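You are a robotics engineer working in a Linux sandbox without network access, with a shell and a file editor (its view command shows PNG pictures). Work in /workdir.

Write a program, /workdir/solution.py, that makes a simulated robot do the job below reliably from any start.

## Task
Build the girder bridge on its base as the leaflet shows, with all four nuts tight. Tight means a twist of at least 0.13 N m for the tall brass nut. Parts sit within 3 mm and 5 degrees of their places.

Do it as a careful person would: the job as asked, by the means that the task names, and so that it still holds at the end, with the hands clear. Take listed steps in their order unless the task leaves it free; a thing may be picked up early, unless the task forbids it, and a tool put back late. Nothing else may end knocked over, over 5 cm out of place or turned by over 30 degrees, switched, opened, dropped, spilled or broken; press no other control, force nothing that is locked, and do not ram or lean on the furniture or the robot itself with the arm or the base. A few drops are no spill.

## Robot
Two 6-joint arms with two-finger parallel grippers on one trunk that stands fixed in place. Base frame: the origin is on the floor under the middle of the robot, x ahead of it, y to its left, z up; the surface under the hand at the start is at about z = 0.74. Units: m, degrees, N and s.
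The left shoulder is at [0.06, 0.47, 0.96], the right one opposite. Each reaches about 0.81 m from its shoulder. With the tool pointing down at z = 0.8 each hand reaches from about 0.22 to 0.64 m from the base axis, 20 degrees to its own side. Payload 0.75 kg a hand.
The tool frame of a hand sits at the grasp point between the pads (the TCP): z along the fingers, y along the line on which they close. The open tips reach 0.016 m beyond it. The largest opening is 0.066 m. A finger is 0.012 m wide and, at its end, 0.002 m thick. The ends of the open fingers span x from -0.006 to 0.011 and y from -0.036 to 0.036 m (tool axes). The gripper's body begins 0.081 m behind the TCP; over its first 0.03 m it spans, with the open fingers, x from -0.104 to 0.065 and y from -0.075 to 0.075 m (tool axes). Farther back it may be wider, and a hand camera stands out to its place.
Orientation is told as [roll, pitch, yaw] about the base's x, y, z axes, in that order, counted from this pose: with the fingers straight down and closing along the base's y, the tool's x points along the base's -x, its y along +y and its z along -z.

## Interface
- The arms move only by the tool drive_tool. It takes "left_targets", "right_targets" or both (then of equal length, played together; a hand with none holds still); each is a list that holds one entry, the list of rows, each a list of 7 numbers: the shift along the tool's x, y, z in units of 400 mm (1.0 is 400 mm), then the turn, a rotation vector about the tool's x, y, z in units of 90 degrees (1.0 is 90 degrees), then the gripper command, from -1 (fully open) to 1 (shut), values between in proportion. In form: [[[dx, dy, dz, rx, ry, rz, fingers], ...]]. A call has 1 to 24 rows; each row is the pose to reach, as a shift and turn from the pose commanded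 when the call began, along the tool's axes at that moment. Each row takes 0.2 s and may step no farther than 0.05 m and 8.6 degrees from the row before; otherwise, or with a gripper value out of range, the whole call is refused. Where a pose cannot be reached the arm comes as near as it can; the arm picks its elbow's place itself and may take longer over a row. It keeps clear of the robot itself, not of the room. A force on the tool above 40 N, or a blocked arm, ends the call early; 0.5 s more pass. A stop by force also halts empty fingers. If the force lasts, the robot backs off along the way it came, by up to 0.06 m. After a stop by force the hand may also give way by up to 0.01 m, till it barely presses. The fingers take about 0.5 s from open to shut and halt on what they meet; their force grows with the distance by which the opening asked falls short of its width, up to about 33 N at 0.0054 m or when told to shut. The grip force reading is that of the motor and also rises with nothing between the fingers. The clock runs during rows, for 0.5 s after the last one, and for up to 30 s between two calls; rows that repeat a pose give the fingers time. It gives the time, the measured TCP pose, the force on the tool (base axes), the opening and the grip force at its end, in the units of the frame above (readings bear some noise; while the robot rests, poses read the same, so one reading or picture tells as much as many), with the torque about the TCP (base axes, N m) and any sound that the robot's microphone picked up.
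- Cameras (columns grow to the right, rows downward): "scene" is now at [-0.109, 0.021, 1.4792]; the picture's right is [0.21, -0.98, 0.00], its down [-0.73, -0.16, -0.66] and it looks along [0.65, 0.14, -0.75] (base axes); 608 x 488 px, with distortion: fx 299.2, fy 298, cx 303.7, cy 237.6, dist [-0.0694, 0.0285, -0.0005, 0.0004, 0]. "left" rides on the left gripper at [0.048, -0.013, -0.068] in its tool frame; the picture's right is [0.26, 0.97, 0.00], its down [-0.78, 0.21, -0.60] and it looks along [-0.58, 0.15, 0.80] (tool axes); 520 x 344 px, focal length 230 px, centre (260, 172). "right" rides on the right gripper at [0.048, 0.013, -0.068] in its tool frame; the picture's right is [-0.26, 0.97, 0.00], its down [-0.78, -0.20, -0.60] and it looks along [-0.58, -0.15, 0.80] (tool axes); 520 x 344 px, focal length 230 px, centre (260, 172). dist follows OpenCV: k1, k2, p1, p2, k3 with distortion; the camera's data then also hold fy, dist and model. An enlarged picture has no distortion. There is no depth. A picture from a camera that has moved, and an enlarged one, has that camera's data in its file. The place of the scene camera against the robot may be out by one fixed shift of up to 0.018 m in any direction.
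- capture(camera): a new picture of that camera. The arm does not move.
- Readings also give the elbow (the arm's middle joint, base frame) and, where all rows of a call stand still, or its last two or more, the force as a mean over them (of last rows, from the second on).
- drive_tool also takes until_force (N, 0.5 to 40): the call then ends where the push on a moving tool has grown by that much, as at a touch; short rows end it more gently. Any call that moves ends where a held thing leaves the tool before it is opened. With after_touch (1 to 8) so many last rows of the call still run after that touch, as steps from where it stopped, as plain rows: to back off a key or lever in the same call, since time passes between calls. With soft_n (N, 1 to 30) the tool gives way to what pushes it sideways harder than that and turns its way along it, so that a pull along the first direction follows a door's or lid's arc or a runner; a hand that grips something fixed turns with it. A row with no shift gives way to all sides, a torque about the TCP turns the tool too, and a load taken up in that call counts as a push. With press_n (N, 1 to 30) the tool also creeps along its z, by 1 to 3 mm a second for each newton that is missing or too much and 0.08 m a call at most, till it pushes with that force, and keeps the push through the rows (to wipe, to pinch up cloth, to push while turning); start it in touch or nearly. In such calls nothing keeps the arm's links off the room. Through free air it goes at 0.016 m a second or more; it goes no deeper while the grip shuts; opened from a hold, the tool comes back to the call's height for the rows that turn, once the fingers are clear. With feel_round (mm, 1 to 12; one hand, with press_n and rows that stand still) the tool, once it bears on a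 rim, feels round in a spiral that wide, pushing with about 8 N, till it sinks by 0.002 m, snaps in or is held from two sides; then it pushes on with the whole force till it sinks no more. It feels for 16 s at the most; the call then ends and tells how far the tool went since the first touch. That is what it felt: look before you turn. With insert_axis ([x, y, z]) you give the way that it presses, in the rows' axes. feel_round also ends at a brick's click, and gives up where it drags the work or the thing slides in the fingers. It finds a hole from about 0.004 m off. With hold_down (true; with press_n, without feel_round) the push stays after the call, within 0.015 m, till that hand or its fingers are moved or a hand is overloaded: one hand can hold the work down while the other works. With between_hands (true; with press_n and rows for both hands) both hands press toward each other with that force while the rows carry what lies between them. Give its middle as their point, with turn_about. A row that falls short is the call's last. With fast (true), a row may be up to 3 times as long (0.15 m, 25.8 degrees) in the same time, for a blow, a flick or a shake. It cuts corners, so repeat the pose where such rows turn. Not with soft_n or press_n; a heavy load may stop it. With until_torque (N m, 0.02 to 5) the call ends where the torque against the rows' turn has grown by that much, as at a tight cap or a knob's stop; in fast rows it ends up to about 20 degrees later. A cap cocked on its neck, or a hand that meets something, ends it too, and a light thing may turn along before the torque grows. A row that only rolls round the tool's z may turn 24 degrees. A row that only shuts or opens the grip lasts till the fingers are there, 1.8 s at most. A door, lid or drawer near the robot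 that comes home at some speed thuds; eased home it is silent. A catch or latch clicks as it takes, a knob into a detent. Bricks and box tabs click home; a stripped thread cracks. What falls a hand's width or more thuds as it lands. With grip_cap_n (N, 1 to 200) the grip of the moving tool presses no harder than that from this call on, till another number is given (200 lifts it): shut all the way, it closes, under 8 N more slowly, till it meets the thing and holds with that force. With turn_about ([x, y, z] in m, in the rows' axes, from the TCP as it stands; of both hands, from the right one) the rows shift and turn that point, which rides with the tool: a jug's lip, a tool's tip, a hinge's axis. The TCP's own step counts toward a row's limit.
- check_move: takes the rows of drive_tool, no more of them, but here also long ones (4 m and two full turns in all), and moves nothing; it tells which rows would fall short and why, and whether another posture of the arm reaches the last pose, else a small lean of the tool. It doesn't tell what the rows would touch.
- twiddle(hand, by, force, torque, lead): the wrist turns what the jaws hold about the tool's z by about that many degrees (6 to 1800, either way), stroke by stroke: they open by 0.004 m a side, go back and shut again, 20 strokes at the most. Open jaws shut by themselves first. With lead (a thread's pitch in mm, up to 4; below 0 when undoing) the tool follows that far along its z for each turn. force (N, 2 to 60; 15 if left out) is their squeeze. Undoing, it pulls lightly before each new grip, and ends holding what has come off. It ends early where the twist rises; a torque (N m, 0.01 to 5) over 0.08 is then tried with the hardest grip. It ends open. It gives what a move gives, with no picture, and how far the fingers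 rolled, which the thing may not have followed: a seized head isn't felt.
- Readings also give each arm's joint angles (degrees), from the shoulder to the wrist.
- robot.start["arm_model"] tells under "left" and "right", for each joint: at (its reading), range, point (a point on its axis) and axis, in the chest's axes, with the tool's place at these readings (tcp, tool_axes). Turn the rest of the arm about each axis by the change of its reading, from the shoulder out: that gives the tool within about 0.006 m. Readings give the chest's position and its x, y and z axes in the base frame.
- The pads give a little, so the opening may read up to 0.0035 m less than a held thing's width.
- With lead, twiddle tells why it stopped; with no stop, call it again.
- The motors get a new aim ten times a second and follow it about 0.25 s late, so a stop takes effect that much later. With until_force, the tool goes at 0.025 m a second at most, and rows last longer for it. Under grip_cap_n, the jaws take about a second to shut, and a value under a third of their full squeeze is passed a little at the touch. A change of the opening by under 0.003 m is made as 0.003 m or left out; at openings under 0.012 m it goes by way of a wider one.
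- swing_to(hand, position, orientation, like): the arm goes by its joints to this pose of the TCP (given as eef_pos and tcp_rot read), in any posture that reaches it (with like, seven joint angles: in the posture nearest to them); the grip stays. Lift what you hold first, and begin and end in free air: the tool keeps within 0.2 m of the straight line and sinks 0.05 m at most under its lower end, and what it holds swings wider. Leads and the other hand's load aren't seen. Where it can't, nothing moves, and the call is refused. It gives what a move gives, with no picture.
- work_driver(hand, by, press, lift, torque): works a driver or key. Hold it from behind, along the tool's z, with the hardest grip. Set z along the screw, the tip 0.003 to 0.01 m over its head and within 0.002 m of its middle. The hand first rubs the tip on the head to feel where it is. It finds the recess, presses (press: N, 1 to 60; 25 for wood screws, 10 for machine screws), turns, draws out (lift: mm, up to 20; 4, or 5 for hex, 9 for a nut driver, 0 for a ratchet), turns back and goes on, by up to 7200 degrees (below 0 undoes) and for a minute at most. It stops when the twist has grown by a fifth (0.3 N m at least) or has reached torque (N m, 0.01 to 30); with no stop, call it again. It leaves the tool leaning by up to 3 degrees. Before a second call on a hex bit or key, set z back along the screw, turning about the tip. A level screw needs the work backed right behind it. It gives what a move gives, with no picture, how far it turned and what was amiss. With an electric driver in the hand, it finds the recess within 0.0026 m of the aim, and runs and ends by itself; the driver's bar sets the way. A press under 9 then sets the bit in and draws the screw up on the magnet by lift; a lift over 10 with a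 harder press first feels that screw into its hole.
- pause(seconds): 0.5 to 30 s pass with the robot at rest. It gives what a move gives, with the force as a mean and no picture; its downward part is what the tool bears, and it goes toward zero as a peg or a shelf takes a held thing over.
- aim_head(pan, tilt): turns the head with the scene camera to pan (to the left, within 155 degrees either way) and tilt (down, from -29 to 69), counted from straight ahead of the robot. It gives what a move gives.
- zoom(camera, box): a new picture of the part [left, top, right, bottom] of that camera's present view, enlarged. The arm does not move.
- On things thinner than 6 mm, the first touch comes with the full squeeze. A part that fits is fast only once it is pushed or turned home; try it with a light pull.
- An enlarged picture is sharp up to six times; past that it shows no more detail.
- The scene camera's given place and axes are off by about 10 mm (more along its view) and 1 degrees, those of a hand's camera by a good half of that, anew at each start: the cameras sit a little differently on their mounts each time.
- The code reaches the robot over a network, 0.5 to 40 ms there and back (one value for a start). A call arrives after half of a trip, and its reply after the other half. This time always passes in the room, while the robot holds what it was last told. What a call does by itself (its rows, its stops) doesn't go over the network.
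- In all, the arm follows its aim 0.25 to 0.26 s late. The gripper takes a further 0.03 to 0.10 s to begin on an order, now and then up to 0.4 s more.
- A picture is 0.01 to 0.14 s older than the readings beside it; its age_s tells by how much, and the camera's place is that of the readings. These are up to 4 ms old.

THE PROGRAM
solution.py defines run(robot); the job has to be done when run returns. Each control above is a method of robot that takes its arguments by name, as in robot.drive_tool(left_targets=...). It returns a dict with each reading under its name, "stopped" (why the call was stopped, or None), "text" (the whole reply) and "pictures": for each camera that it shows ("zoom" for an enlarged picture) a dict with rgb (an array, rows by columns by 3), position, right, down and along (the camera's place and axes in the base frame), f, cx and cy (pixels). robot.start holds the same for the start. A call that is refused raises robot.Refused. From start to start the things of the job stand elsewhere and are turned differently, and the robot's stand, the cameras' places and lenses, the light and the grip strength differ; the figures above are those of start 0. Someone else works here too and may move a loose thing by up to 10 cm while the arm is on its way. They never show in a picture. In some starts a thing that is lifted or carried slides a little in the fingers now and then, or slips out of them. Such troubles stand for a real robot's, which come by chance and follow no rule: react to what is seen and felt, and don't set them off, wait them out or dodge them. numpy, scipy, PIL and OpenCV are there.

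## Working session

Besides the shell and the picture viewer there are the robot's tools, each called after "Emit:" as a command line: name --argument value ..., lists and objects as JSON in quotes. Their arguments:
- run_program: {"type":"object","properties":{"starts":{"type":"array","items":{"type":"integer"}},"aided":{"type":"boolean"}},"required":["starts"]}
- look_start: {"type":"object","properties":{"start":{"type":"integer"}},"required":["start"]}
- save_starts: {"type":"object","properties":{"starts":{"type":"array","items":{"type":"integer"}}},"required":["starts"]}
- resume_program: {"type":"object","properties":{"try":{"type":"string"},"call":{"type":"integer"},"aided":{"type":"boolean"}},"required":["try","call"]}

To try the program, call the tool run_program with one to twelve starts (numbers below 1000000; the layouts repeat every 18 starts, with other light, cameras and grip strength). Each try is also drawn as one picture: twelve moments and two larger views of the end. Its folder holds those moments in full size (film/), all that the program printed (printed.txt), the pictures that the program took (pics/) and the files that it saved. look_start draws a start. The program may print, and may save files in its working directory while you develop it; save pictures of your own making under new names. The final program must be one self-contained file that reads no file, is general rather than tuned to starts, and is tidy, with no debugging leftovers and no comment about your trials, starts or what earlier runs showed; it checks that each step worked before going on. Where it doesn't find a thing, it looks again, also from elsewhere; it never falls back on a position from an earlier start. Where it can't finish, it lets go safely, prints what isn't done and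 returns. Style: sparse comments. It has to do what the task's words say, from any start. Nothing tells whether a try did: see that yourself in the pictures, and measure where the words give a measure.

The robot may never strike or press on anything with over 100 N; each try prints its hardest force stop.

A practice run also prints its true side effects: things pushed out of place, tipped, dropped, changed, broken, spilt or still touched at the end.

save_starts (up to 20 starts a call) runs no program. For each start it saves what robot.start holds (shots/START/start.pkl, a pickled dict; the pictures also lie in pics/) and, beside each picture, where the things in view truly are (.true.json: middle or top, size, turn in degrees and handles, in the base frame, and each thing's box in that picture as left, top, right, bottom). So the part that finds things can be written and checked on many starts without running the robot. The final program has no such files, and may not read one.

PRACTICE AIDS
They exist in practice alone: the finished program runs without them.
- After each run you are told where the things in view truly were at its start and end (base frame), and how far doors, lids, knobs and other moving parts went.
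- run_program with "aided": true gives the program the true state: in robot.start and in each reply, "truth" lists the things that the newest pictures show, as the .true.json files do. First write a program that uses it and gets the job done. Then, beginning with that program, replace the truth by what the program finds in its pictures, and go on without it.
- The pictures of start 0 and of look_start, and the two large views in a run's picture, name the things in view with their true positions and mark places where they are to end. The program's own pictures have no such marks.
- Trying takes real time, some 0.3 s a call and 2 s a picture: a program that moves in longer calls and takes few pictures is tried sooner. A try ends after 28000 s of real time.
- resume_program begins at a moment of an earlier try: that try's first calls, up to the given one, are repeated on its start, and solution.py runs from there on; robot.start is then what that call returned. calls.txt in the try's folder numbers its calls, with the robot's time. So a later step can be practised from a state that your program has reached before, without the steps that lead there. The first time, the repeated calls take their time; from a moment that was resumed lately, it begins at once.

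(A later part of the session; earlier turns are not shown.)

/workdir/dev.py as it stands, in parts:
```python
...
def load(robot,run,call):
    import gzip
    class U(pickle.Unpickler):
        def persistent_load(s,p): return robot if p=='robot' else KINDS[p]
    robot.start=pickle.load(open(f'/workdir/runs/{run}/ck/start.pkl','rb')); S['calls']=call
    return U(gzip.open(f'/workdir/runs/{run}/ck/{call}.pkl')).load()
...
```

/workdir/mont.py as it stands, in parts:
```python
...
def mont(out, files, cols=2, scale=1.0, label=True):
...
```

Emit:
run_program --starts '[54,64,65,69,70,71]'

```text
start 54: the program ran to its end; ended at 2608 s after 2035 calls; force stops 0; side effects: none; picture: runs/046_start54/film.png
truly, at the start (base frame, m): bridge base middle [0.528, -0.025, 0.798], turned -90.0 degrees; cream pier middle [0.651, 0.213, 0.758], turned 172.0 degrees; cream pier middle [0.695, 0.276, 0.758], turned -94.0 degrees; cream pier middle [0.559, 0.312, 0.758], turned -140.0 degrees; cream pier middle [0.624, 0.13, 0.758], turned 175.0 degrees; green cross girder middle [0.527, 0.168, 0.75], turned 3.0 degrees; green cross girder middle [0.368, 0.154, 0.75], turned -14.0 degrees; blue bridge deck middle [0.413, -0.025, 0.746], turned -90.0 degrees; red side truss middle [0.352, -0.072, 0.77], turned 83.0 degrees; red side truss middle [0.284, 0.038, 0.77], turned 91.0 degrees; yellow top tie middle [0.3, 0.303, 0.746], turned -102.0 degrees; yellow top tie middle [0.406, 0.326, 0.746], turned -105.0 degrees; yellow top tie middle [0.744, 0.364, 0.746], turned 18.0 degrees; yellow top tie middle [0.351, 0.269, 0.746], turned -88.0 degrees; tall brass nut middle [0.476, -0.239, 0.745], turned 135.0 degrees; tall brass nut middle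 [0.542, -0.232, 0.745], turned -141.0 degrees
truly, at the end (base frame, m): bridge base middle [0.528, -0.023, 0.798], turned -91.0 degrees; cream pier middle [0.489, -0.124, 0.774], turned -178.0 degrees; cream pier middle [0.568, 0.077, 0.774], turned -143.0 degrees; cream pier middle [0.492, 0.079, 0.774], turned -156.0 degrees; cream pier middle [0.565, -0.125, 0.774], turned 174.0 degrees; green cross girder middle [0.526, -0.125, 0.792], turned 179.0 degrees; green cross girder middle [0.53, 0.078, 0.792], turned -1.0 degrees; blue bridge deck middle [0.527, -0.023, 0.799], turned -91.0 degrees; red side truss middle [0.566, -0.024, 0.824], turned -91.0 degrees; red side truss middle [0.49, -0.023, 0.824], turned 89.0 degrees; yellow top tie middle [0.529, 0.011, 0.851], turned -1.0 degrees; yellow top tie middle [0.527, -0.057, 0.851], turned 179.0 degrees; yellow top tie middle [0.527, -0.125, 0.851], turned 179.0 degrees; yellow top tie middle [0.53, 0.078, 0.851], turned -1.0 degrees; tall brass nut middle [0.492, 0.079, 0.852], turned 55.0 degrees; tall brass nut middle [0.568, 0.078, 0.852], turned -127.0 degrees
The bridge is built and its four nuts are tight.

start 64: the program ran to its end; ended at 2739 s after 2047 calls; force stops 0; side effects: none; picture: runs/046_start64/film.png
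truly, at the start (base frame, m): bridge base middle [0.564, 0.068, 0.798], turned -90.0 degrees; cream pier middle [0.475, 0.398, 0.758], turned 22.0 degrees; cream pier middle [0.659, 0.269, 0.758], turned -59.0 degrees; cream pier middle [0.607, 0.345, 0.758], turned 18.0 degrees; cream pier middle [0.431, 0.333, 0.758], turned -2.0 degrees; green cross girder middle [0.77, 0.315, 0.75], turned 149.0 degrees; green cross girder middle [0.434, 0.234, 0.75], turned -163.0 degrees; blue bridge deck middle [0.463, 0.025, 0.746], turned -90.0 degrees; red side truss middle [0.388, -0.029, 0.77], turned -91.0 degrees; red side truss middle [0.321, 0.065, 0.77], turned 81.0 degrees; yellow top tie middle [0.356, 0.315, 0.746], turned -90.0 degrees; yellow top tie middle [0.315, 0.303, 0.746], turned -82.0 degrees; yellow top tie middle [0.373, 0.414, 0.746], turned -16.0 degrees; yellow top tie middle [0.534, 0.311, 0.746], turned -77.0 degrees; tall brass nut middle [0.67, 0.131, 0.745], turned -53.0 degrees; tall brass nut middle [0.643, -0.098, 0.745], turned -61.0 degrees
truly, at the end (base frame, m): bridge base middle [0.554, 0.07, 0.798], turned -91.0 degrees; cream pier middle [0.59, -0.032, 0.774], turned -43.0 degrees; cream pier middle [0.594, 0.171, 0.774], turned -81.0 degrees; cream pier middle [0.514, -0.031, 0.774], turned -53.0 degrees; cream pier middle [0.518, 0.172, 0.774], turned -10.0 degrees; green cross girder middle [0.551, -0.032, 0.792], turned 179.0 degrees; green cross girder middle [0.555, 0.171, 0.792], turned 179.0 degrees; blue bridge deck middle [0.553, 0.069, 0.799], turned -91.0 degrees; red side truss middle [0.592, 0.069, 0.824], turned 89.0 degrees; red side truss middle [0.516, 0.07, 0.824], turned 89.0 degrees; yellow top tie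 middle [0.555, 0.103, 0.851], turned -1.0 degrees; yellow top tie middle [0.552, -0.032, 0.851], turned 179.0 degrees; yellow top tie middle [0.553, 0.035, 0.851], turned -1.0 degrees; yellow top tie middle [0.556, 0.171, 0.851], turned -2.0 degrees; tall brass nut middle [0.59, -0.032, 0.852], turned -11.0 degrees; tall brass nut middle [0.514, -0.031, 0.852], turned -68.0 degrees
The bridge is built and its four nuts are tight.

start 65: the program ran to its end; ended at 2837 s after 2239 calls; force stops 0; side effects: none; picture: runs/046_start65/film.png
truly, at the start (base frame, m): bridge base middle [0.528, 0.025, 0.798], turned -90.0 degrees; cream pier middle [0.547, 0.415, 0.758], turned -63.0 degrees; cream pier middle [0.619, -0.022, 0.758], turned -162.0 degrees; cream pier middle [0.356, 0.15, 0.758], turned -158.0 degrees; cream pier middle [0.575, 0.291, 0.758], turned 51.0 degrees; green cross girder middle [0.541, 0.214, 0.75], turned 6.0 degrees; green cross girder middle [0.407, 0.251, 0.75], turned 175.0 degrees; blue bridge deck middle [0.425, 0.015, 0.746], turned -90.0 degrees; red side truss middle [0.353, -0.029, 0.77], turned -89.0 degrees; red side truss middle [0.277, -0.054, 0.77], turned -88.0 degrees; yellow top tie middle [0.314, 0.347, 0.746], turned 2.0 degrees; yellow top tie middle [0.453, 0.402, 0.746], turned 166.0 degrees; yellow top tie middle [0.329, 0.301, 0.746], turned -178.0 degrees; yellow top tie middle [0.583, 0.355, 0.746], turned -25.0 degrees; tall brass nut middle [0.592, -0.162, 0.745], turned 64.0 degrees; tall brass nut middle [0.641, -0.212, 0.745], turned 133.0 degrees
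truly, at the end (base frame, m): bridge base middle [0.515, 0.016, 0.798], turned -89.0 degrees; cream pier middle [0.475, 0.117, 0.774], turned -116.0 degrees; cream pier middle [0.479, -0.086, 0.774], turned 156.0 degrees; cream pier middle [0.551, 0.119, 0.774], turned 31.0 degrees; green cross girder middle [0.517, -0.086, 0.792], turned 1.0 degrees; green cross girder middle [0.512, 0.117, 0.792], turned -179.0 degrees; blue bridge deck middle [0.514, 0.016, 0.799], turned -89.0 degrees; red side truss middle [0.553, 0.017, 0.824], turned -89.0 degrees; red side truss middle [0.477, 0.015, 0.824], turned -89.0 degrees; yellow top tie middle [0.515, -0.018, 0.851], turned -179.0 degrees; yellow top tie middle [0.514, 0.049, 0.851], turned -179.0 degrees; yellow top tie middle [0.517, -0.085, 0.851], turned 1.0 degrees; yellow top tie middle [0.513, 0.117, 0.851], turned 1.0 degrees; tall brass nut middle [0.479, -0.086, 0.852], turned -68.0 degrees; cross screwdriver middle [0.413, 0.47, 0.755], turned 0.0 degrees; screw stand middle [0.398, 0.595, 0.745], turned -90.0 degrees
Setback: the tie is not where it was.
Setback: the nut is not to be seen in its place.
Setback: no nut is to be found.
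Setback: the nut is not where it was.
Setback: no nut is to be found.
Setback: the nut is not where it was.
The bridge is built and its four nuts are tight.

start 69: the program ran to its end; ended at 2623 s after 2081 calls; force stops 0; side effects: none; picture: runs/046_start69/film.png
truly, at the start (base frame, m): bridge base middle [0.529, -0.224, 0.798], turned -89.0 degrees; cream pier middle [0.414, 0.199, 0.758], turned -15.0 degrees; cream pier middle [0.466, 0.17, 0.758], turned -47.0 degrees; cream pier middle [0.355, 0.184, 0.758], turned -110.0 degrees; cream pier middle [0.59, 0.247, 0.758], turned 101.0 degrees; green cross girder middle [0.603, -0.003, 0.75], turned 32.0 degrees; green cross girder middle [0.436, 0.004, 0.75], turned 163.0 degrees; blue bridge deck middle [0.422, -0.191, 0.746], turned -89.0 degrees; red side truss middle [0.357, -0.198, 0.77], turned -90.0 degrees; red side truss middle [0.296, -0.247, 0.77], turned -100.0 degrees; yellow top tie middle [0.285, -0.038, 0.746], turned 105.0 degrees; yellow top tie middle [0.543, 0.139, 0.746], turned -136.0 degrees; yellow top tie middle [0.427, 0.101, 0.746], turned -20.0 degrees; yellow top tie middle [0.653, 0.168, 0.746], turned 148.0 degrees; tall brass nut middle [0.63, -0.301, 0.745], turned -71.0 degrees; tall brass nut middle [0.661, -0.177, 0.745], turned -67.0 degrees
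truly, at the end (base frame, m): bridge base middle [0.537, -0.241, 0.798], turned -90.0 degrees; cream pier middle [0.5, -0.342, 0.774], turned -112.0 degrees; cream pier middle [0.575, -0.139, 0.774], turned -101.0 degrees; cream pier middle [0.499, -0.139, 0.774], turned -9.0 degrees; green cross girder middle [0.536, -0.139, 0.792], turned 0.0 degrees; green cross girder middle [0.537, -0.343, 0.792], turned -180.0 degrees; blue bridge deck middle [0.536, -0.241, 0.799], turned -90.0 degrees; red side truss middle [0.575, -0.24, 0.824], turned -90.0 degrees; red side truss middle [0.499, -0.241, 0.824], turned -90.0 degrees; yellow top tie middle [0.538, -0.342, 0.851], turned 1.0 degrees; yellow top tie middle [0.537, -0.207, 0.851], turned 0.0 degrees; yellow top tie middle [0.537, -0.139, 0.851], turned -180.0 degrees; yellow top tie middle [0.537, -0.274, 0.851], turned 1.0 degrees; tall brass nut middle [0.499, -0.342, 0.852], turned -4.0 degrees; tall brass nut middle [0.576, -0.342, 0.852], turned -73.0 degrees; tall brass nut middle [0.498, -0.139, 0.852], turned 115.0 degrees
Setback: the pier has slipped out of the fingers.
The bridge is built and its four nuts are tight.

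start 70: the program ran to its end; ended at 2711 s after 2058 calls; force stops 0; side effects: none; picture: runs/046_start70/film.png
truly, at the start (base frame, m): bridge base middle [0.578, 0.025, 0.798], turned -90.0 degrees; cream pier middle [0.546, 0.403, 0.758], turned -104.0 degrees; cream pier middle [0.473, 0.42, 0.758], turned -112.0 degrees; cream pier middle [0.68, 0.337, 0.758], turned 21.0 degrees; cream pier middle [0.339, 0.164, 0.758], turned 21.0 degrees; green cross girder middle [0.602, 0.247, 0.75], turned -42.0 degrees; green cross girder middle [0.764, 0.313, 0.75], turned -126.0 degrees; blue bridge deck middle [0.459, 0.105, 0.746], turned -96.0 degrees; red side truss middle [0.393, 0.017, 0.77], turned -92.0 degrees; red side truss middle [0.344, -0.002, 0.77], turned -85.0 degrees; yellow top tie middle [0.347, 0.248, 0.746], turned 81.0 degrees; yellow top tie middle [0.414, 0.323, 0.746], turned -104.0 degrees; yellow top tie middle [0.502, 0.358, 0.746], turned 4.0 degrees; yellow top tie middle [0.526, 0.236, 0.746], turned -88.0 degrees; tall brass nut middle [0.635, -0.173, 0.745], turned -145.0 degrees; tall brass nut middle [0.689, 0.134, 0.745], turned 158.0 degrees
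truly, at the end (base frame, m): bridge base middle [0.562, 0.028, 0.798], turned -90.0 degrees; cream pier middle [0.525, 0.13, 0.774], turned -138.0 degrees; cream pier middle [0.601, 0.13, 0.774], turned -2.0 degrees; cream pier middle [0.524, -0.073, 0.774], turned 11.0 degrees; green cross girder middle [0.563, 0.13, 0.792], turned -1.0 degrees; green cross girder middle [0.561, -0.073, 0.792], turned 179.0 degrees; blue bridge deck middle [0.561, 0.029, 0.799], turned -90.0 degrees; red side truss middle [0.524, 0.028, 0.824], turned -90.0 degrees; red side truss middle [0.601, 0.028, 0.824], turned -90.0 degrees; yellow top tie middle [0.562, 0.061, 0.851], turned 180.0 degrees; yellow top tie middle [0.562, -0.074, 0.851], turned 0.0 degrees; yellow top tie middle [0.563, 0.13, 0.851], turned -1.0 degrees; yellow top tie middle [0.562, -0.006, 0.851], turned 0.0 degrees; tall brass nut middle [0.601, 0.13, 0.852], turned 168.0 degrees; tall brass nut middle [0.525, 0.13, 0.852], turned -128.0 degrees; tall brass nut middle [0.523, -0.073, 0.852], turned -127.0 degrees
The bridge is built and its four nuts are tight.

start 71: the program ran to its end; ended at 3103 s after 2473 calls; force stops 0; side effects: none; picture: runs/046_start71/film.png
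truly, at the start (base frame, m): bridge base middle [0.532, -0.069, 0.798], turned -90.0 degrees; cream pier middle [0.625, 0.054, 0.758], turned 25.0 degrees; cream pier middle [0.375, 0.296, 0.758], turned 108.0 degrees; cream pier middle [0.527, 0.315, 0.758], turned -138.0 degrees; cream pier middle [0.629, 0.314, 0.758], turned -42.0 degrees; green cross girder middle [0.547, 0.149, 0.75], turned -15.0 degrees; green cross girder middle [0.408, 0.129, 0.75], turned -26.0 degrees; blue bridge deck middle [0.428, -0.067, 0.746], turned -89.0 degrees; red side truss middle [0.337, -0.053, 0.77], turned -93.0 degrees; red side truss middle [0.289, -0.068, 0.77], turned -96.0 degrees; yellow top tie middle [0.301, 0.119, 0.746], turned -91.0 degrees; yellow top tie middle [0.325, 0.221, 0.746], turned -2.0 degrees; yellow top tie middle [0.541, 0.222, 0.746], turned -166.0 degrees; yellow top tie middle [0.458, 0.273, 0.746], turned 101.0 degrees; tall brass nut middle [0.445, -0.223, 0.745], turned 103.0 degrees; tall brass nut middle [0.624, -0.092, 0.745], turned -169.0 degrees
truly, at the end (base frame, m): bridge base middle [0.536, -0.066, 0.798], turned -91.0 degrees; cream pier middle [0.577, 0.034, 0.774], turned 6.0 degrees; cream pier middle [0.496, -0.167, 0.774], turned 63.0 degrees; cream pier middle [0.572, -0.169, 0.774], turned -136.0 degrees; cream pier middle [0.501, 0.036, 0.774], turned -65.0 degrees; green cross girder middle [0.538, 0.036, 0.792], turned -1.0 degrees; green cross girder middle [0.533, -0.167, 0.792], turned 179.0 degrees; blue bridge deck middle [0.535, -0.065, 0.799], turned -91.0 degrees; red side truss middle [0.574, -0.067, 0.824], turned -91.0 degrees; red side truss middle [0.498, -0.065, 0.824], turned -91.0 degrees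; yellow top tie middle [0.534, -0.168, 0.851], turned 179.0 degrees; yellow top tie middle [0.536, -0.033, 0.851], turned -2.0 degrees; yellow top tie middle [0.537, 0.028, 0.851], turned 168.0 degrees; yellow top tie middle [0.535, -0.1, 0.851], turned 179.0 degrees; tall brass nut middle [0.5, 0.036, 0.854], turned -12.0 degrees; tall brass nut middle [0.576, 0.034, 0.852], turned -140.0 degrees
Setback: the nut does not get down to the table.
Setback: the nut does not sit on its rod.
Setback: the nut does not sit on its rod.
Setback: the nut does not sit on its rod.
Setback: the nut does not sit on its rod.
The bridge is built and its four nuts are tight.
```

View /workdir/runs/046_start71/film.png

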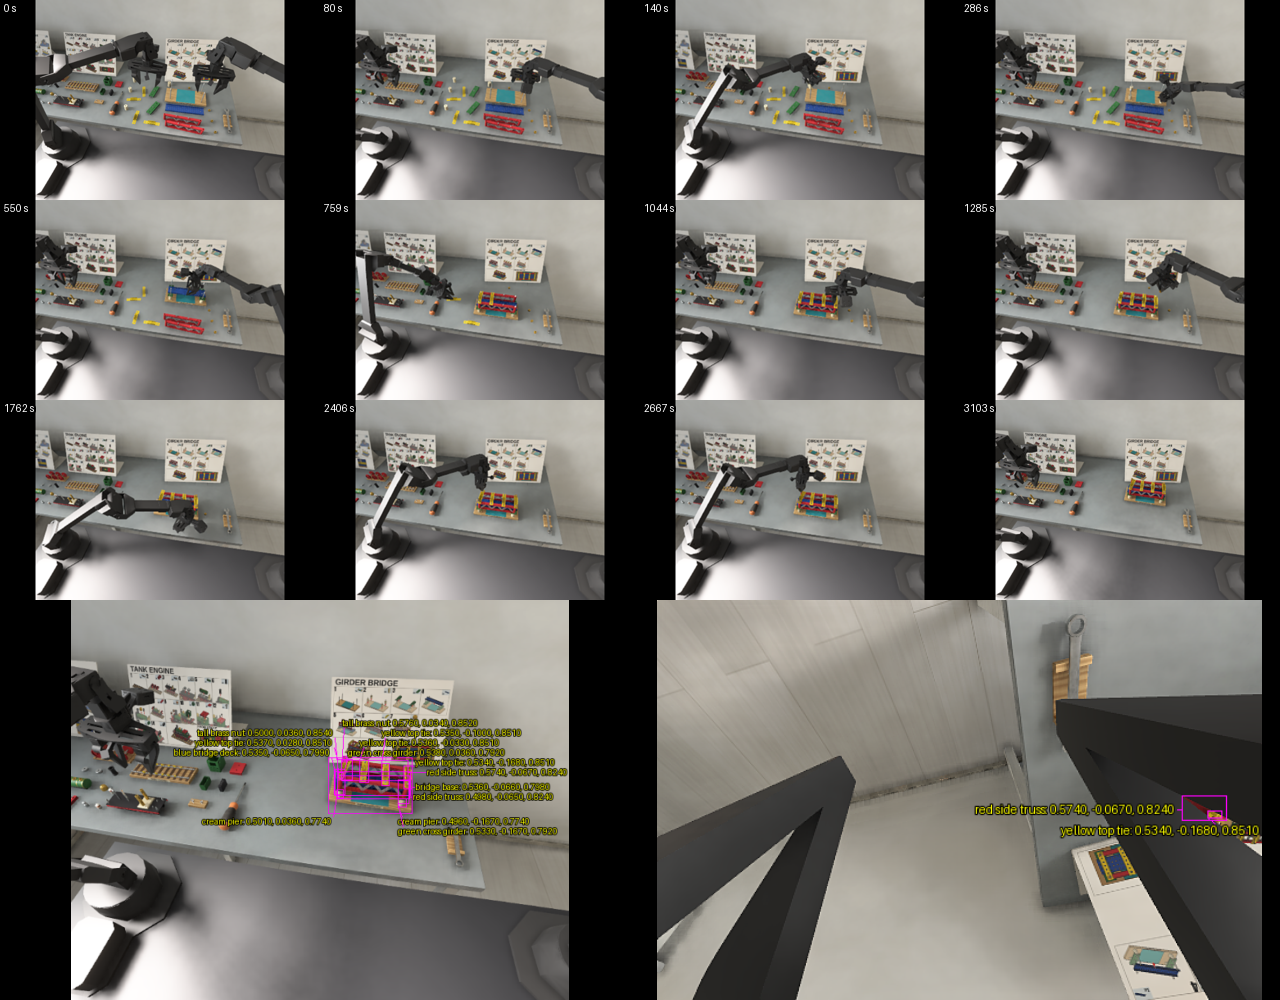

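```bash
cd /workdir; cp -r src src_046; cp solution.py solution_046.py; ls runs/046_start71 ; ls runs/046_start71/pics | wc -l; ls runs/046_start71/pics | head -5; ls runs/046_start71/pics | tail -5; head -3 runs/046_start71/calls.txt; cat mont.py; cat runs/046_start71/printed.txt; python - <<'E'
for s in (71,65):
    L=[l.split() for l in open(f'runs/046_start{s}/calls.txt') if l[0].isdigit()]
    run=0
    for l in L:
        if l[3]=='zoom': run+=1
        else:
            if run>=8: print(s,'survey ends',l[0],l[1])
            run=0
E
```

```text
calls.txt
film
film.png
pics
printed.txt
solution.py
1880
000_left.json
000_left.png
000_right.json
000_right.png
000_scene.json
986_zoom.png
987_zoom.json
987_zoom.png
988_right.json
988_right.png
1 1.8 s swing_to
2 3.5 s swing_to
3 3.6 s zoom
import sys, cv2, numpy as np
def mont(out, files, cols=2, scale=1.0, label=True):
    ims=[cv2.imread(f) if isinstance(f,str) else f for f in files]
    ims=[cv2.resize(i,None,fx=scale,fy=scale,interpolation=cv2.INTER_AREA if scale<1 else cv2.INTER_CUBIC) for i in ims]
    h=max(i.shape[0] for i in ims); w=max(i.shape[1] for i in ims)
    rows=(len(ims)+cols-1)//cols
    M=np.zeros((h*rows,w*cols,3),np.uint8)
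    for k,i in enumerate(ims):
        y,x=(k//cols)*h,(k%cols)*w
        M[y:y+i.shape[0],x:x+i.shape[1]]=i
        if label and isinstance(files[k],str):
            cv2.putText(M,'/'.join(files[k].split('/')[-3::2])[-28:],(x+3,y+12),0,0.4,(0,255,255),1)
    cv2.imwrite(out,M)
if __name__=='__main__':
    mont(sys.argv[1], sys.argv[4:], int(sys.argv[2]), float(sys.argv[3]))
Setback: the nut does not get down to the table.
Setback: the nut does not sit on its rod.
Setback: the nut does not sit on its rod.
Setback: the nut does not sit on its rod.
Setback: the nut does not sit on its rod.
The bridge is built and its four nuts are tight.
71 survey ends 11 9.3
71 survey ends 1313 1682.6
71 survey ends 1720 2208.7
71 survey ends 1829 2324.0
71 survey ends 1956 2461.5
71 survey ends 2075 2594.5
71 survey ends 2408 3011.7
65 survey ends 15 9.8
65 survey ends 567 714.3
65 survey ends 589 731.9
65 survey ends 1994 2537.4
65 survey ends 2040 2590.7
65 survey ends 2076 2641.8
65 survey ends 2122 2694.9
65 survey ends 2158 2745.5
65 survey ends 2217 2807.4
```

```bash
cd /workdir && cat > pv.py <<'E'
"""pv.py RUN scene|hand FROM TO N [cols scale]: montage of N of the program's zoom pictures"""
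import sys,json,glob,os,numpy as np,cv2
from mont import mont
run,which,a,b,n=sys.argv[1:6]; fs=[]
for f in glob.glob(f'runs/{run}/pics/*_zoom.json'):
    k=int(os.path.basename(f).split('_')[0])
    if int(a)<=k<=int(b):
        d=json.load(open(f)); z=[v for kk,v in d.items() if 'pos' in kk][0][2]
        if (z>1.35)==(which=='scene'): fs.append((k,f[:-4]+'png'))
fs.sort(); fs=[fs[i] for i in np.unique(np.linspace(0,len(fs)-1,int(n)).round().astype(int))]
ims=[]
for k,f in fs:
    im=cv2.imread(f); cv2.putText(im,str(k),(4,30),0,1,(255,0,255),2); ims.append(im)
mont('v/pv.png',ims,int(sys.argv[6]) if len(sys.argv)>6 else 4,float(sys.argv[7]) if len(sys.argv)>7 else 0.55)
E
ls runs/046_start71/pics | sort -n | tail -2; grep -c "zoom\|capture" runs/046_start71/calls.txt; for c in 1313 1720 1829 1956 2075 2408; do head -$c runs/046_start71/calls.txt | grep -c "zoom\|capture"; done; cat runs/046_start71/pics/987_zoom.json | cut -c1-400; ls runs/046_start71/pics | sort -n | sed -n '400,410p'
```

```text
2548_right.json
2548_right.png
937
459
605
673
751
823
919
{"position": [0.4349, -0.1244, 0.9495], "right": [-0.1017, -0.9939, 0.0429], "down": [-0.8023, 0.1074, 0.5871], "along": [-0.5881, 0.0253, -0.8084], "f": 551.2, "cx": 289.7, "cy": 296.7, "age_s": 0.018}
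514_zoom.png
515_zoom.json
515_zoom.png
516_right.json
516_right.png
521_zoom.json
521_zoom.png
522_zoom.json
522_zoom.png
523_right.json
523_right.png
```

```bash
cd /workdir && python pv.py 046_start71 scene 1350 2250 20 5 0.42
```

```text
(no output)
```

View /workdir/v/pv.png

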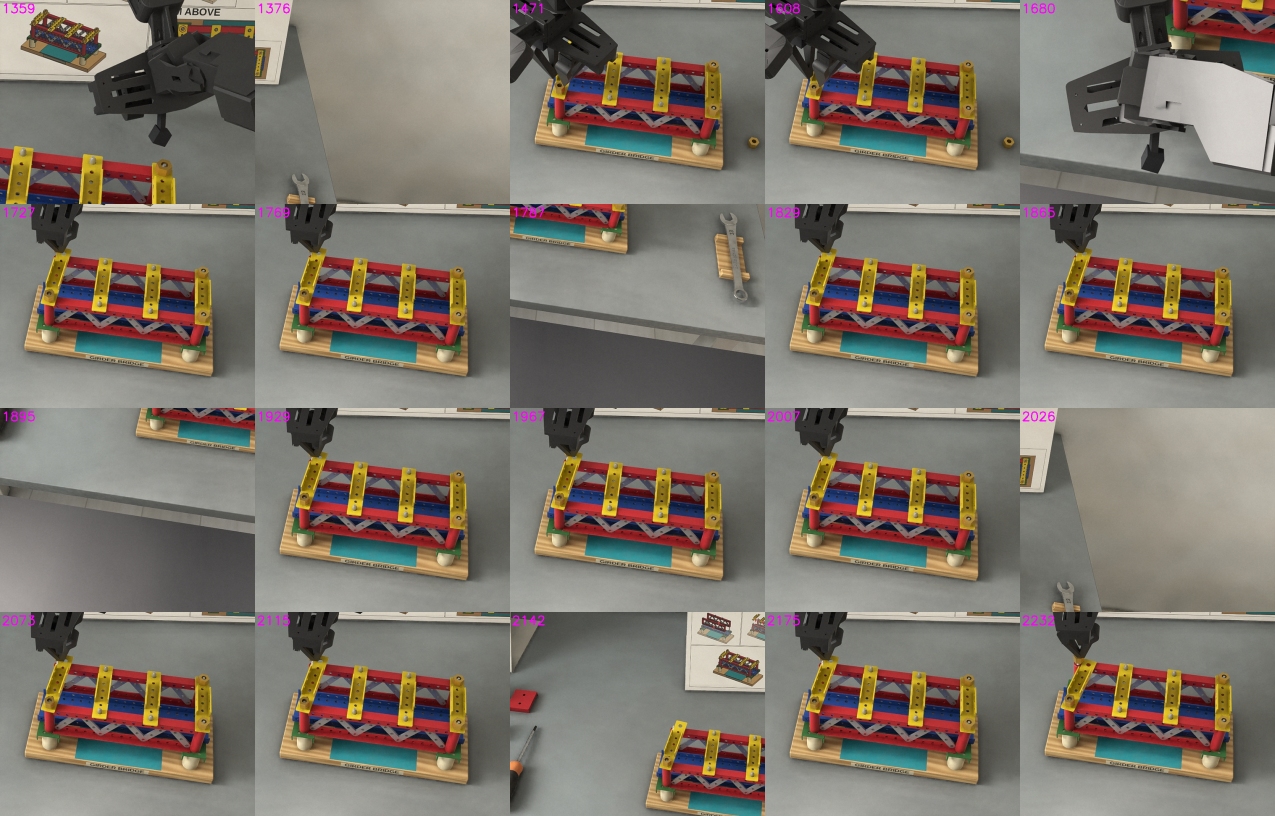

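```bash
cd /workdir && python - <<'E'
import glob,os,cv2,json
from mont import mont
fs=sorted((int(os.path.basename(f).split('_')[0]),f) for f in glob.glob('runs/046_start71/pics/*_left.png'))
fs=[(k,f) for k,f in fs if 1420<k<1730]; print([k for k,f in fs])
ims=[]
for k,f in fs[-12:]:
    im=cv2.imread(f); cv2.putText(im,str(k),(4,30),0,1,(255,0,255),2); ims.append(im)
mont('v/pv.png',ims,4,0.65)
E
```

```text
[1440, 1444, 1448, 1473, 1480, 1506, 1514, 1541, 1548, 1574, 1582, 1610, 1617, 1628, 1633, 1644, 1649, 1661, 1702, 1708, 1712, 1716, 1720, 1725, 1729]
```

View /workdir/v/pv.png

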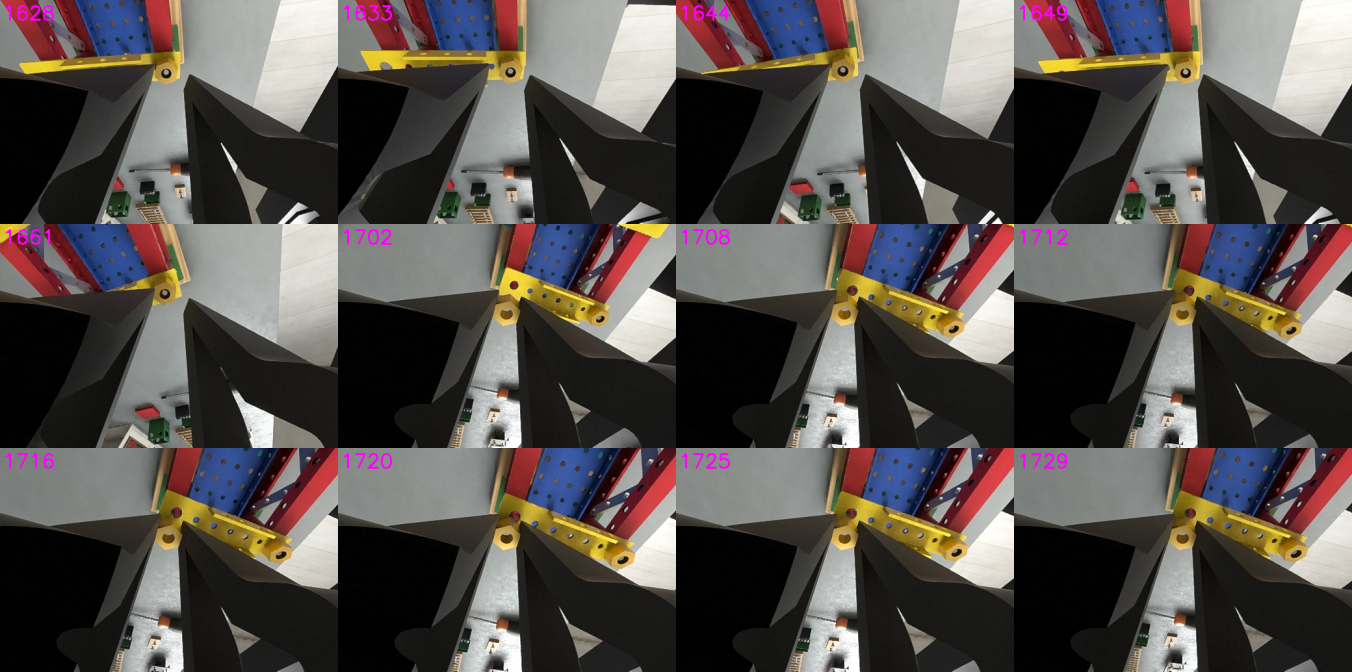

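```bash
cd /workdir && python - <<'E'
import glob,os,cv2,json
from mont import mont
ims=[]
for k in (1448,1473,1506,1541,1574,1582,1610,1617):
    im=cv2.imread(f'runs/046_start71/pics/{k}_left.png'); cv2.putText(im,str(k),(4,30),0,1,(255,0,255),2); ims.append(im[:230,:400])
    d=json.load(open(f'runs/046_start71/pics/{k}_left.json')); print(k,d['position'])
mont('v/pv.png',ims,4,0.85)
E
sed -n 660,760p runs/045_start63/log.txt | grep -v " base \|inspect\|over" | cut -c1-150 | cut -d']' -f2- | tail -42
```

```text
1448 [0.4005, 0.0466, 0.9409]
1473 [0.4325, 0.0827, 0.9535]
1506 [0.4349, 0.082, 0.9546]
1541 [0.4347, 0.0817, 0.9531]
1574 [0.4341, 0.0826, 0.9525]
1582 [0.4037, 0.0473, 0.9556]
1610 [0.4337, 0.0797, 0.9524]
1617 [0.4032, 0.0469, 0.9551]
  align 0.93 [ 0.2 -0.9 -0.   0.2  0.  -0.3] 70.17
  down False [ 1.1 -1.2  0.6  0.2  0.  -0.2] [ 1.3 -1.  -0.6]
  width 12.10 13.00 24.90
  twist 3.71 300.33 False 0.11 0.00 [ 0  1  0 -6  0 -2  1  2 -4]
  check 0.75 [  -0.3   -0.2    2.9   -0.5    0.  -115.1]
 CHECKPOINT  cpu 108.64
  align 2.97 [ 1.2 -2.7 -0.6  0.3  0.9 -0.1] 70.31
  align 1.08 [-0.9  0.6  1.5 -0.2 -0.2  0.1] 70.33
  down False [-0.5  1.  -0.6 -0.2 -0.3  0.2] [-1.   0.4  0.6]
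  width 12.10 13.00 25.50
  twist 2.86 299.49 False 0.11 0.00 [ 1 -3 -5  3 -1 -1  1  1  3]
  check 0.75 [  -0.3   -0.1    2.    -0.6   -0.2 -115. ]
 CHECKPOINT  cpu 110.47
  align 1.78 [ 0.8 -1.6 -0.1  0.3  0.9 -0.1] 70.81
  align 0.87 [-0.  -0.9 -0.5  0.1  0.   0.1] 70.04
  down False [ 0.3 -0.6  0.1  0.1  0.2  0.2] [ 0.6 -0.2 -0.1]
  width 12.10 13.00 24.90
  twist 1.95 299.27 False 0.11 0.00 [ 2 -3 -1  1  2 -3 -2  1 -1]
  check 0.78 [  -0.3   -0.1    1.2   -0.7   -0.4 -114.5]
 CHECKPOINT  cpu 112.09
  align 2.77 [ 0.8 -2.7 -0.2  0.4  0.8  0. ] 70.51
  align 1.20 [-0.6  1.   1.  -0.2 -0.2 -0.1] 70.24
  down False [-0.1  0.7  0.6 -0.   0.1  0. ] [-0.7  0.1 -0.6]
  width 12.10 13.00 24.60
  twist 1.20 300.21 False 0.11 0.00 [ 0 -2  1  2  1 -1 -1  0  0]
  check 0.91 [  -0.3   -0.1    0.4   -0.4   -0.7 -114.7]
 CHECKPOINT  cpu 113.66
  align 2.35 [-0.1 -2.3  0.   0.5  0.9  0. ] 71.16
  align 0.79 [ 0.7 -0.3  0.  -0.3 -0.1  0. ] 69.48
  down False [ 1.7 -0.5 -0.9 -0.3 -0.1  0.1] [ 0.7 -1.7  0.9]
  width 12.10 13.00 25.10
  twist 0.42 58.39 False 0.11 0.00 [ 0 -5  3 11 14]
  check 0.87 [ -0.5   0.    0.1   0.6   0.3 128.3]
 CHECKPOINT  cpu 115.19
  align 2.21 [ 1.1 -1.9 -1.3  0.5  0.9  0.2] 71.39
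  align 0.26 [ 0.3 -0.   0.8  0.1 -0.  -0.1] 70.89
  down False [-0.5  0.7  0.9 -0.1 -0.2 -0.1] [-0.8  0.3 -0.9]
  width 12.40 13.00 25.40
  twist 0.13 29.41 True 0.11 0.90 [ 0 17 15 19 27 19 23]
  check 0.87 [ -0.4  -0.1   0.3  -0.4   0.4 172.4]
 CHECKPOINT  cpu 116.66
 MOVE nut r lean -45 pad [0.7 0.  6.7] c 10.8=0.6+1.3 drop 0 [615.8 -26.1]->[325. 180. 740.] 
```

View /workdir/v/pv.png

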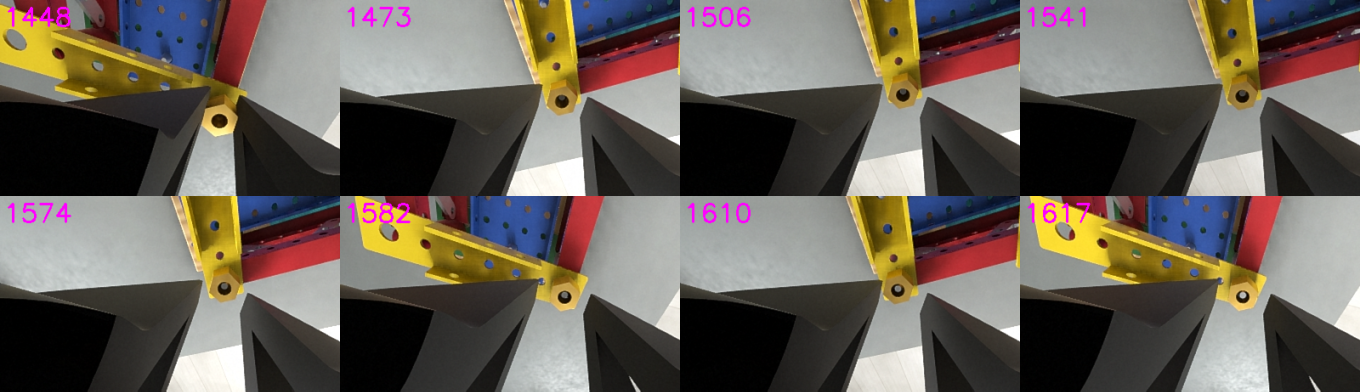

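```bash
cd /workdir && python - <<'E'
import glob,os,cv2,json,numpy as np
from mont import mont
ks=sorted(int(os.path.basename(f).split('_')[0]) for f in glob.glob('runs/046_start71/pics/*.png'))[3:]
L=[l.split() for l in open('runs/046_start71/calls.txt') if l[0].isdigit()]
pc=[int(l[0]) for l in L if l[3] in('zoom','capture')]; m=dict(zip(pc,ks))
c0=[c for c in m if m[c]==1608][0]
print(' '.join(f"{l[0]}:{float(l[1])-float(p[1]):.1f}{'*'+str(m[int(l[0])]) if int(l[0]) in m else ''}" for p,l in zip(L[c0-6:c0+54],L[c0-5:])))
ims=[]
for k in (1615,1616,1626,1627,1631,1632):
    im=cv2.imread(f'runs/046_start71/pics/{k}_zoom.png'); d=json.load(open(f'runs/046_start71/pics/{k}_zoom.json')); print(k,d['position'],d['along'])
    if d['position'][2]>1.3: im=cv2.resize(im[90:262,0:260],None,fx=2,fy=2,interpolation=cv2.INTER_CUBIC)
    cv2.putText(im,str(k),(4,30),0,1,(255,0,255),2); ims.append(im)
mont('v/pv.png',[ims[i] for i in (0,2,4,1,3,5)],3,0.85)
E
```

```text
1536:0.7 1537:1.1 1538:1.2 1539:1.3 1540:0.0*1608 1541:0.1*1609 1542:0.0*1610 1543:6.0 1544:5.3 1545:1.1 1546:2.8 1547:0.0*1615 1548:0.0*1616 1549:0.1*1617 1550:3.4 1551:1.6 1552:1.1 1553:1.1 1554:0.8 1555:1.1 1556:1.2 1557:1.3 1558:0.0*1626 1559:0.1*1627 1560:0.0*1628 1561:2.9 1562:2.8 1563:0.0*1631 1564:0.1*1632 1565:0.0*1633 1566:3.5 1567:1.5 1568:1.2 1569:0.9 1570:0.7 1571:1.2 1572:0.9 1573:1.3 1574:0.1*1642 1575:0.0*1643 1576:0.1*1644 1577:2.9 1578:2.8 1579:0.0*1647 1580:0.0*1648 1581:0.1*1649 1582:3.5 1583:1.5 1584:1.2 1585:0.7 1586:1.0 1587:0.7 1588:1.1 1589:1.7 1590:1.3 1591:0.0*1659 1592:0.1*1660 1593:0.0*1661 1594:6.4 1595:4.7
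1615 [-0.1091, 0.0169, 1.4781] [0.6435, 0.1108, -0.7574]
1616 [0.4032, 0.0469, 0.9552] [-0.245, 0.5335, -0.8096]
1626 [-0.1091, 0.0169, 1.4781] [0.6435, 0.1108, -0.7574]
1627 [0.3838, 0.0442, 0.9569] [-0.0319, 0.5801, -0.8139]
1631 [-0.1091, 0.0169, 1.4781] [0.6435, 0.1108, -0.7574]
1632 [0.3888, 0.0469, 0.9568] [-0.0524, 0.5651, -0.8234]
```

View /workdir/v/pv.png

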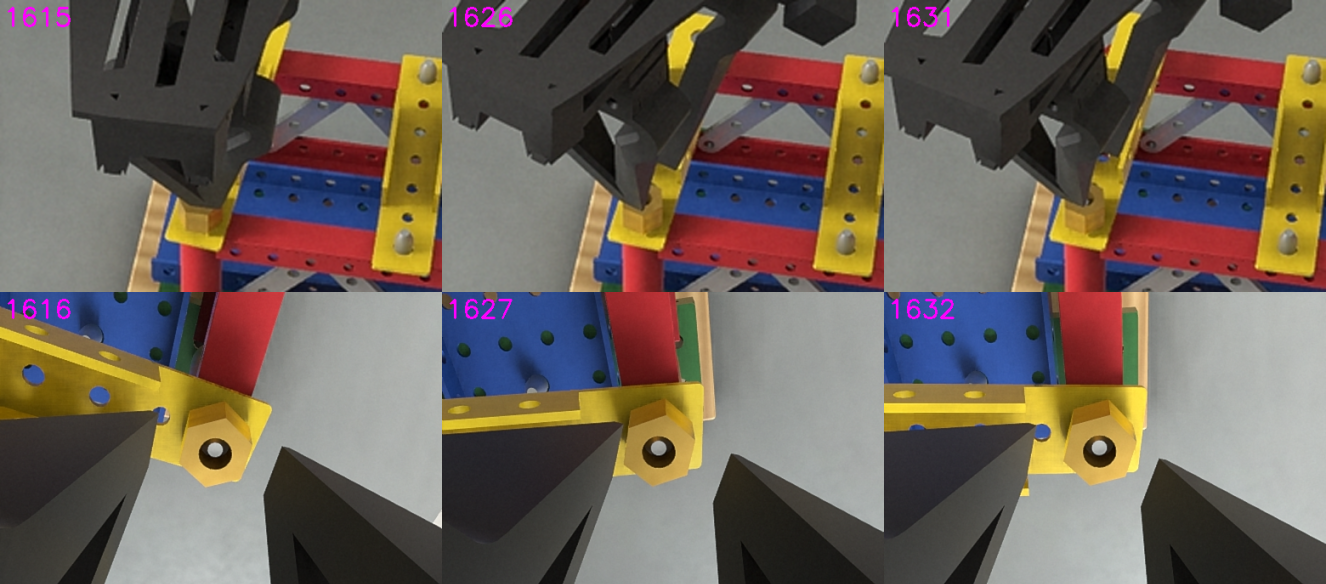

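```bash
cd /workdir && python - <<'E'
import glob,os,cv2,json,numpy as np
from mont import mont
R='runs/046_start65'
ks=sorted(int(os.path.basename(f).split('_')[0]) for f in glob.glob(R+'/pics/*.png'))[3:]
L=[l.split() for l in open(R+'/calls.txt') if l[0].isdigit()]
pc=[int(l[0]) for l in L if l[3] in('zoom','capture')]; m=dict(zip(pc,ks))
for a,b in ((1945,2012),(2155,2170)):
  print(' '.join(f"{l[0]}:{float(l[1])-float(p[1]):.0f}{'*'+str(m[int(l[0])]) if int(l[0]) in m else ''}" for p,l in zip(L[a-1:b],L[a:])))
E
sed -n 24,150p src/d_room.py
```

```text
1946:3 1947:0*2018 1948:0*2019 1949:0*2020 1950:2 1951:1 1952:1 1953:1 1954:1 1955:1 1956:1 1957:1 1958:1 1959:1 1960:1 1961:0*2032 1962:0*2033 1963:0*2034 1964:5 1965:3 1966:0*2037 1967:0*2038 1968:0*2039 1969:2 1970:1 1971:1 1972:1 1973:1 1974:1 1975:1 1976:1 1977:1 1978:0*2049 1979:0*2050 1980:0*2051 1981:5 1982:0*2053 1983:0*2054 1984:0*2055 1985:0*2056 1986:0*2057 1987:0*2058 1988:0*2059 1989:0*2060 1990:0*2061 1991:0*2062 1992:0*2063 1993:0*2064 1994:7 1995:1 1996:0*2067 1997:3 1998:3 1999:1 2000:0*2071 2001:3 2002:2 2003:1 2004:0*2075 2005:3 2006:2 2007:1 2008:0*2080 2009:3 2010:3 2011:1 2012:0*2084 2013:2
2156:0*2229 2157:0*2230 2158:7 2159:1 2160:0*2233 2161:0*2234 2162:0*2235 2163:5 2164:3 2165:0*2238 2166:0*2239 2167:0*2240 2168:2 2169:1 2170:1 2171:1
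        return self.kind.distance(apply(inv(self.at), points)).min()


class Room:
    def __init__(self):
        self.base, self.parts, self.phantoms = None, [], []
        self.clutter = self.floor = self.safe = self.decoys = None

    def set_base(self, at):
        self.base.at = at
        for part in self.seated():
            part.at = at @ part.seat

    def seated(self):
        return [part for part in self.parts if part.seat is not None]

    def loose(self, kind=None):
        return [part for part in self.parts if part.seat is None and kind in (None, part.kind)]

    def forget(self, part):
        if part in self.loose():
            self.parts.remove(part)
            self.phantoms.append(part)

    def things(self, but=()):
        return [thing for thing in [self.base] + self.parts if thing not in but]

    def cells(self, balls):
        index = np.rint((balls[..., :3] - np.r_[AREA[0], TABLE]) / [CELL, CELL, LAYERS[1]]).astype(int)
        return tuple(np.moveaxis(index.clip(0, np.array(self.clutter.shape) - 1), -1, 0))

    def clutter_gap(self, balls):
        return self.clutter[self.cells(balls)] - balls[..., 3]

    def floor_gap(self, balls):
        return self.floor[self.cells(balls)[:2]]

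    def gap(self, balls, but=(), limit=0.03, clutter=True):
        """For each set of balls (x, y, z, radius): the least distance, up to `limit`, to the things and the clutter."""
        P, radius = np.float32(balls[..., :3].reshape(-1, 3)), np.float32(balls[..., 3].ravel())
        gap = np.minimum(self.clutter_gap(balls).ravel(), limit) if clutter else np.full(len(P), limit)
        low = np.flatnonzero(P[:, 2] - radius < TABLE + 0.12 + limit)
        if len(low):
            reach = radius[low].max() + limit
            span = P[low].min(0) - reach, P[low].max(0) + reach
            for thing in self.things(but):
                corners = apply(thing.at, thing.kind.shape.corners)
                first, last = corners.min(0), corners.max(0)
                if np.all(first < span[1]) and np.all(last > span[0]):
                    near = low[np.all((P[low] > first - reach) & (P[low] < last + reach), 1)]
                    gap[near] = np.minimum(gap[near], thing.kind.distance(apply(np.float32(inv(thing.at)), P[near])) - radius[near])
        return gap.reshape(balls.shape[:-1]).min(-1)

    def labels(self, pic, cam, but=()):
        bodies = [(thing.kind.shape, thing.at) for thing in self.things(but) if thing] + [(shape, cam @ T) for shape, T, _ in pic.blinds]
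        return paint(pic, cam, bodies, whole=True)[0]

    def covered(self, pic, cam, but=()):
        """The pixels that known things cover."""
        return np.uint8(self.labels(pic, cam, but) >= 0)

    def evidence(self, pic, cam, kind):
        """For each pixel, from -1 to 1: whether it shows a part of this kind that the room does not list."""
        like, labels = pic.likeness(kind.colour), self.labels(pic, cam)
        alike = np.isin(labels, [colour for colour in np.unique(labels[labels >= 0]) if like[labels == colour].mean() > 0.25])
        return np.where(cv2.dilate(np.uint8(alike), np.ones((7, 7))), 0.3 * like, np.where(labels >= 0, 1.3 * like - 0.3, 2 * like - 1))

    def refuted(self, part):
        """How often a part was looked for in vain at this place."""
        return sum(other.kind is part.kind and np.linalg.norm(other.middle() - part.middle()) < 0.008 for other in self.phantoms)

    def screens(self, but=()):
        return [(thing.kind.shape, [thing.at], 0.5 * MM) for thing in self.things(but) if thing]

    def support(self, xy):
        """The height of the surface under a point."""
        local = apply(inv(self.base.at), np.r_[xy[:2], TABLE])
        return TABLE + TOP * MM * np.all(np.abs(local[:2]) < BASE.shape.high[:2])

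    def find_base(self, pic, cam):
        """Places the base, with what is built on it, by the scene picture; gives the camera's corrected pose."""
        built = [(BASE.shape, np.eye(4))] + [(part.kind.shape, part.seat) for part in self.seated()]
        but = [self.base] + self.seated()
        if self.base:
            centres = [self.base.at[:3, 3] + (x, y, 0) for x in (-0.08, 0, 0.08) for y in (-0.08, 0, 0.08)]
        else:
            _, _, stats, middles = cv2.connectedComponentsWithStats(np.uint8(pic.likeness(NAMES.index('teal')) > 0.5))
            centres = [pic.ground(cam, middles[1 + k], TABLE + TOP * MM) for k in np.argsort(-stats[1:, 4])[:3]]
        yaws = heading(self.base.at) + np.arange(-60, 61, 4) * DEG if self.base else np.arange(-180, 0, 4) * DEG
        known = self.covered(pic, cam, but)
        tries = sorted((match(pic, cam, built, flat(x, y, TABLE, yaws), known, 0.045) for x, y, _ in centres), key=lambda t: -t[0])
        guesses = [at for score, at in tries[:2] if score > 0.25] + ([self.base.at] if self.base else [])
        bodies = {n: (shape, ['base', seat]) for n, (shape, seat) in enumerate(built)}
        free = {'base': sigma((20, 20, 0.01), (0.01, 0.01, 5)), 'camera': sigma(0.01, 0.01) if self.base else sigma((8, 8, 15), 1)}
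        fits = [fit([(pic, ['camera'])], bodies, self.screens(but), {'base': at, 'camera': cam}, free, (12, 8, 6, 4, 3, 2, 2)) for at in guesses]
        best = max(fits, key=lambda f: f.merit, default=None)
        if best is None or max(best.share[None], best.share[0] - 0.1) < 0.5:
            raise Trouble('the base is not to be seen')
        self.base = self.base or Part(BASE, np.eye(4))
        self.set_base(flat(*best.poses['base'][:2, 3], TABLE, heading(best.poses['base'])))
        return best.poses['camera']

    def compare(self, pic, cam, part):
        return fit([(pic, [cam])], {0: (part.kind.shape, ['shift', part.at])}, self.screens([part]),
                   {'shift': np.eye(4)}, {'shift': sigma((3, 3, 0.7), 0.001)}, (5, 3, 2, 1.5))

    def unmoved(self, pic, cam, part):
        """Whether the picture shows a loose part where it is thought to be."""
        poses, _, seen, _ = self.compare(pic, cam, part)
        log('  unmoved', part.kind.name, seen[0], poses['shift'][:3, 3] * 1e3) if seen[0] < 0.85 else 0  #DEV
        return seen[0] > 0.78 and np.linalg.norm(poses['shift'][:3, 3]) < 5 * MM

    def doubt_seated(self, pic, cam):
        """Marks for a closer look the larger parts that the picture should show in their seats, and does not."""
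        for part in self.seated():
            found = part.kind not in (PIER, NUT) and self.compare(pic, cam, part)
            log('  seated', part.kind.name, found.share[0], found.merit) if found and found.share[0] < 0.6 else 0  #DEV
            if found and found.share[0] < 0.2 and found.merit < -25:
                part.seat, part.near, part.hidden = None, part.seat, True

    def find_on_pins(self, pic, cam, kind, seat):
        """Adds the part, if any, that has fallen into a seat or hangs on its pins."""
        spread = sigma((1, 1, 4), (2, 2, 0.01 if kind.round else 15 if kind is NUT else 1))
        fits = [fit([(pic, [cam])], {0: (kind.shape, ['part'])}, self.screens(), {'part': self.base.at @ seat @ up(height)}, {'part': spread}, (5, 3, 2, 1.5))
                for height in np.arange(0, kind.tips - seat[2, 3] + 4 * MM, 6 * MM)]
        best = max(fits, key=lambda f: f.merit)
        log(' on pins', kind.name, best.share[0], best.merit, offset(inv(self.base.at @ seat) @ best.poses['part']))  #DEV
```

```bash
cd /workdir && python - <<'E'
import glob,os,cv2,json,numpy as np
from mont import mont
ims=[]
for k in (2032,2037,2049,2033,2038,2050):
    im=cv2.imread(f'runs/046_start65/pics/{k}_zoom.png'); cv2.putText(im,str(k),(4,30),0,1,(255,0,255),2); ims.append(im[:344,:520])
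mont('v/pv.png',ims,3,0.85)
E
cat runs/045_start*/log.txt | grep -A2 " twist" | grep " check" | awk '{print $5}' | sort -n | head -20 | tr '\n' ' '; cat runs/045_start*/log.txt | grep -c " twist"
```

```text
0.58 0.59 0.59 0.60 0.60 0.62 0.62 0.64 0.65 0.66 0.66 0.66 0.67 0.67 0.67 0.67 0.67 0.68 0.68 0.68 387
```

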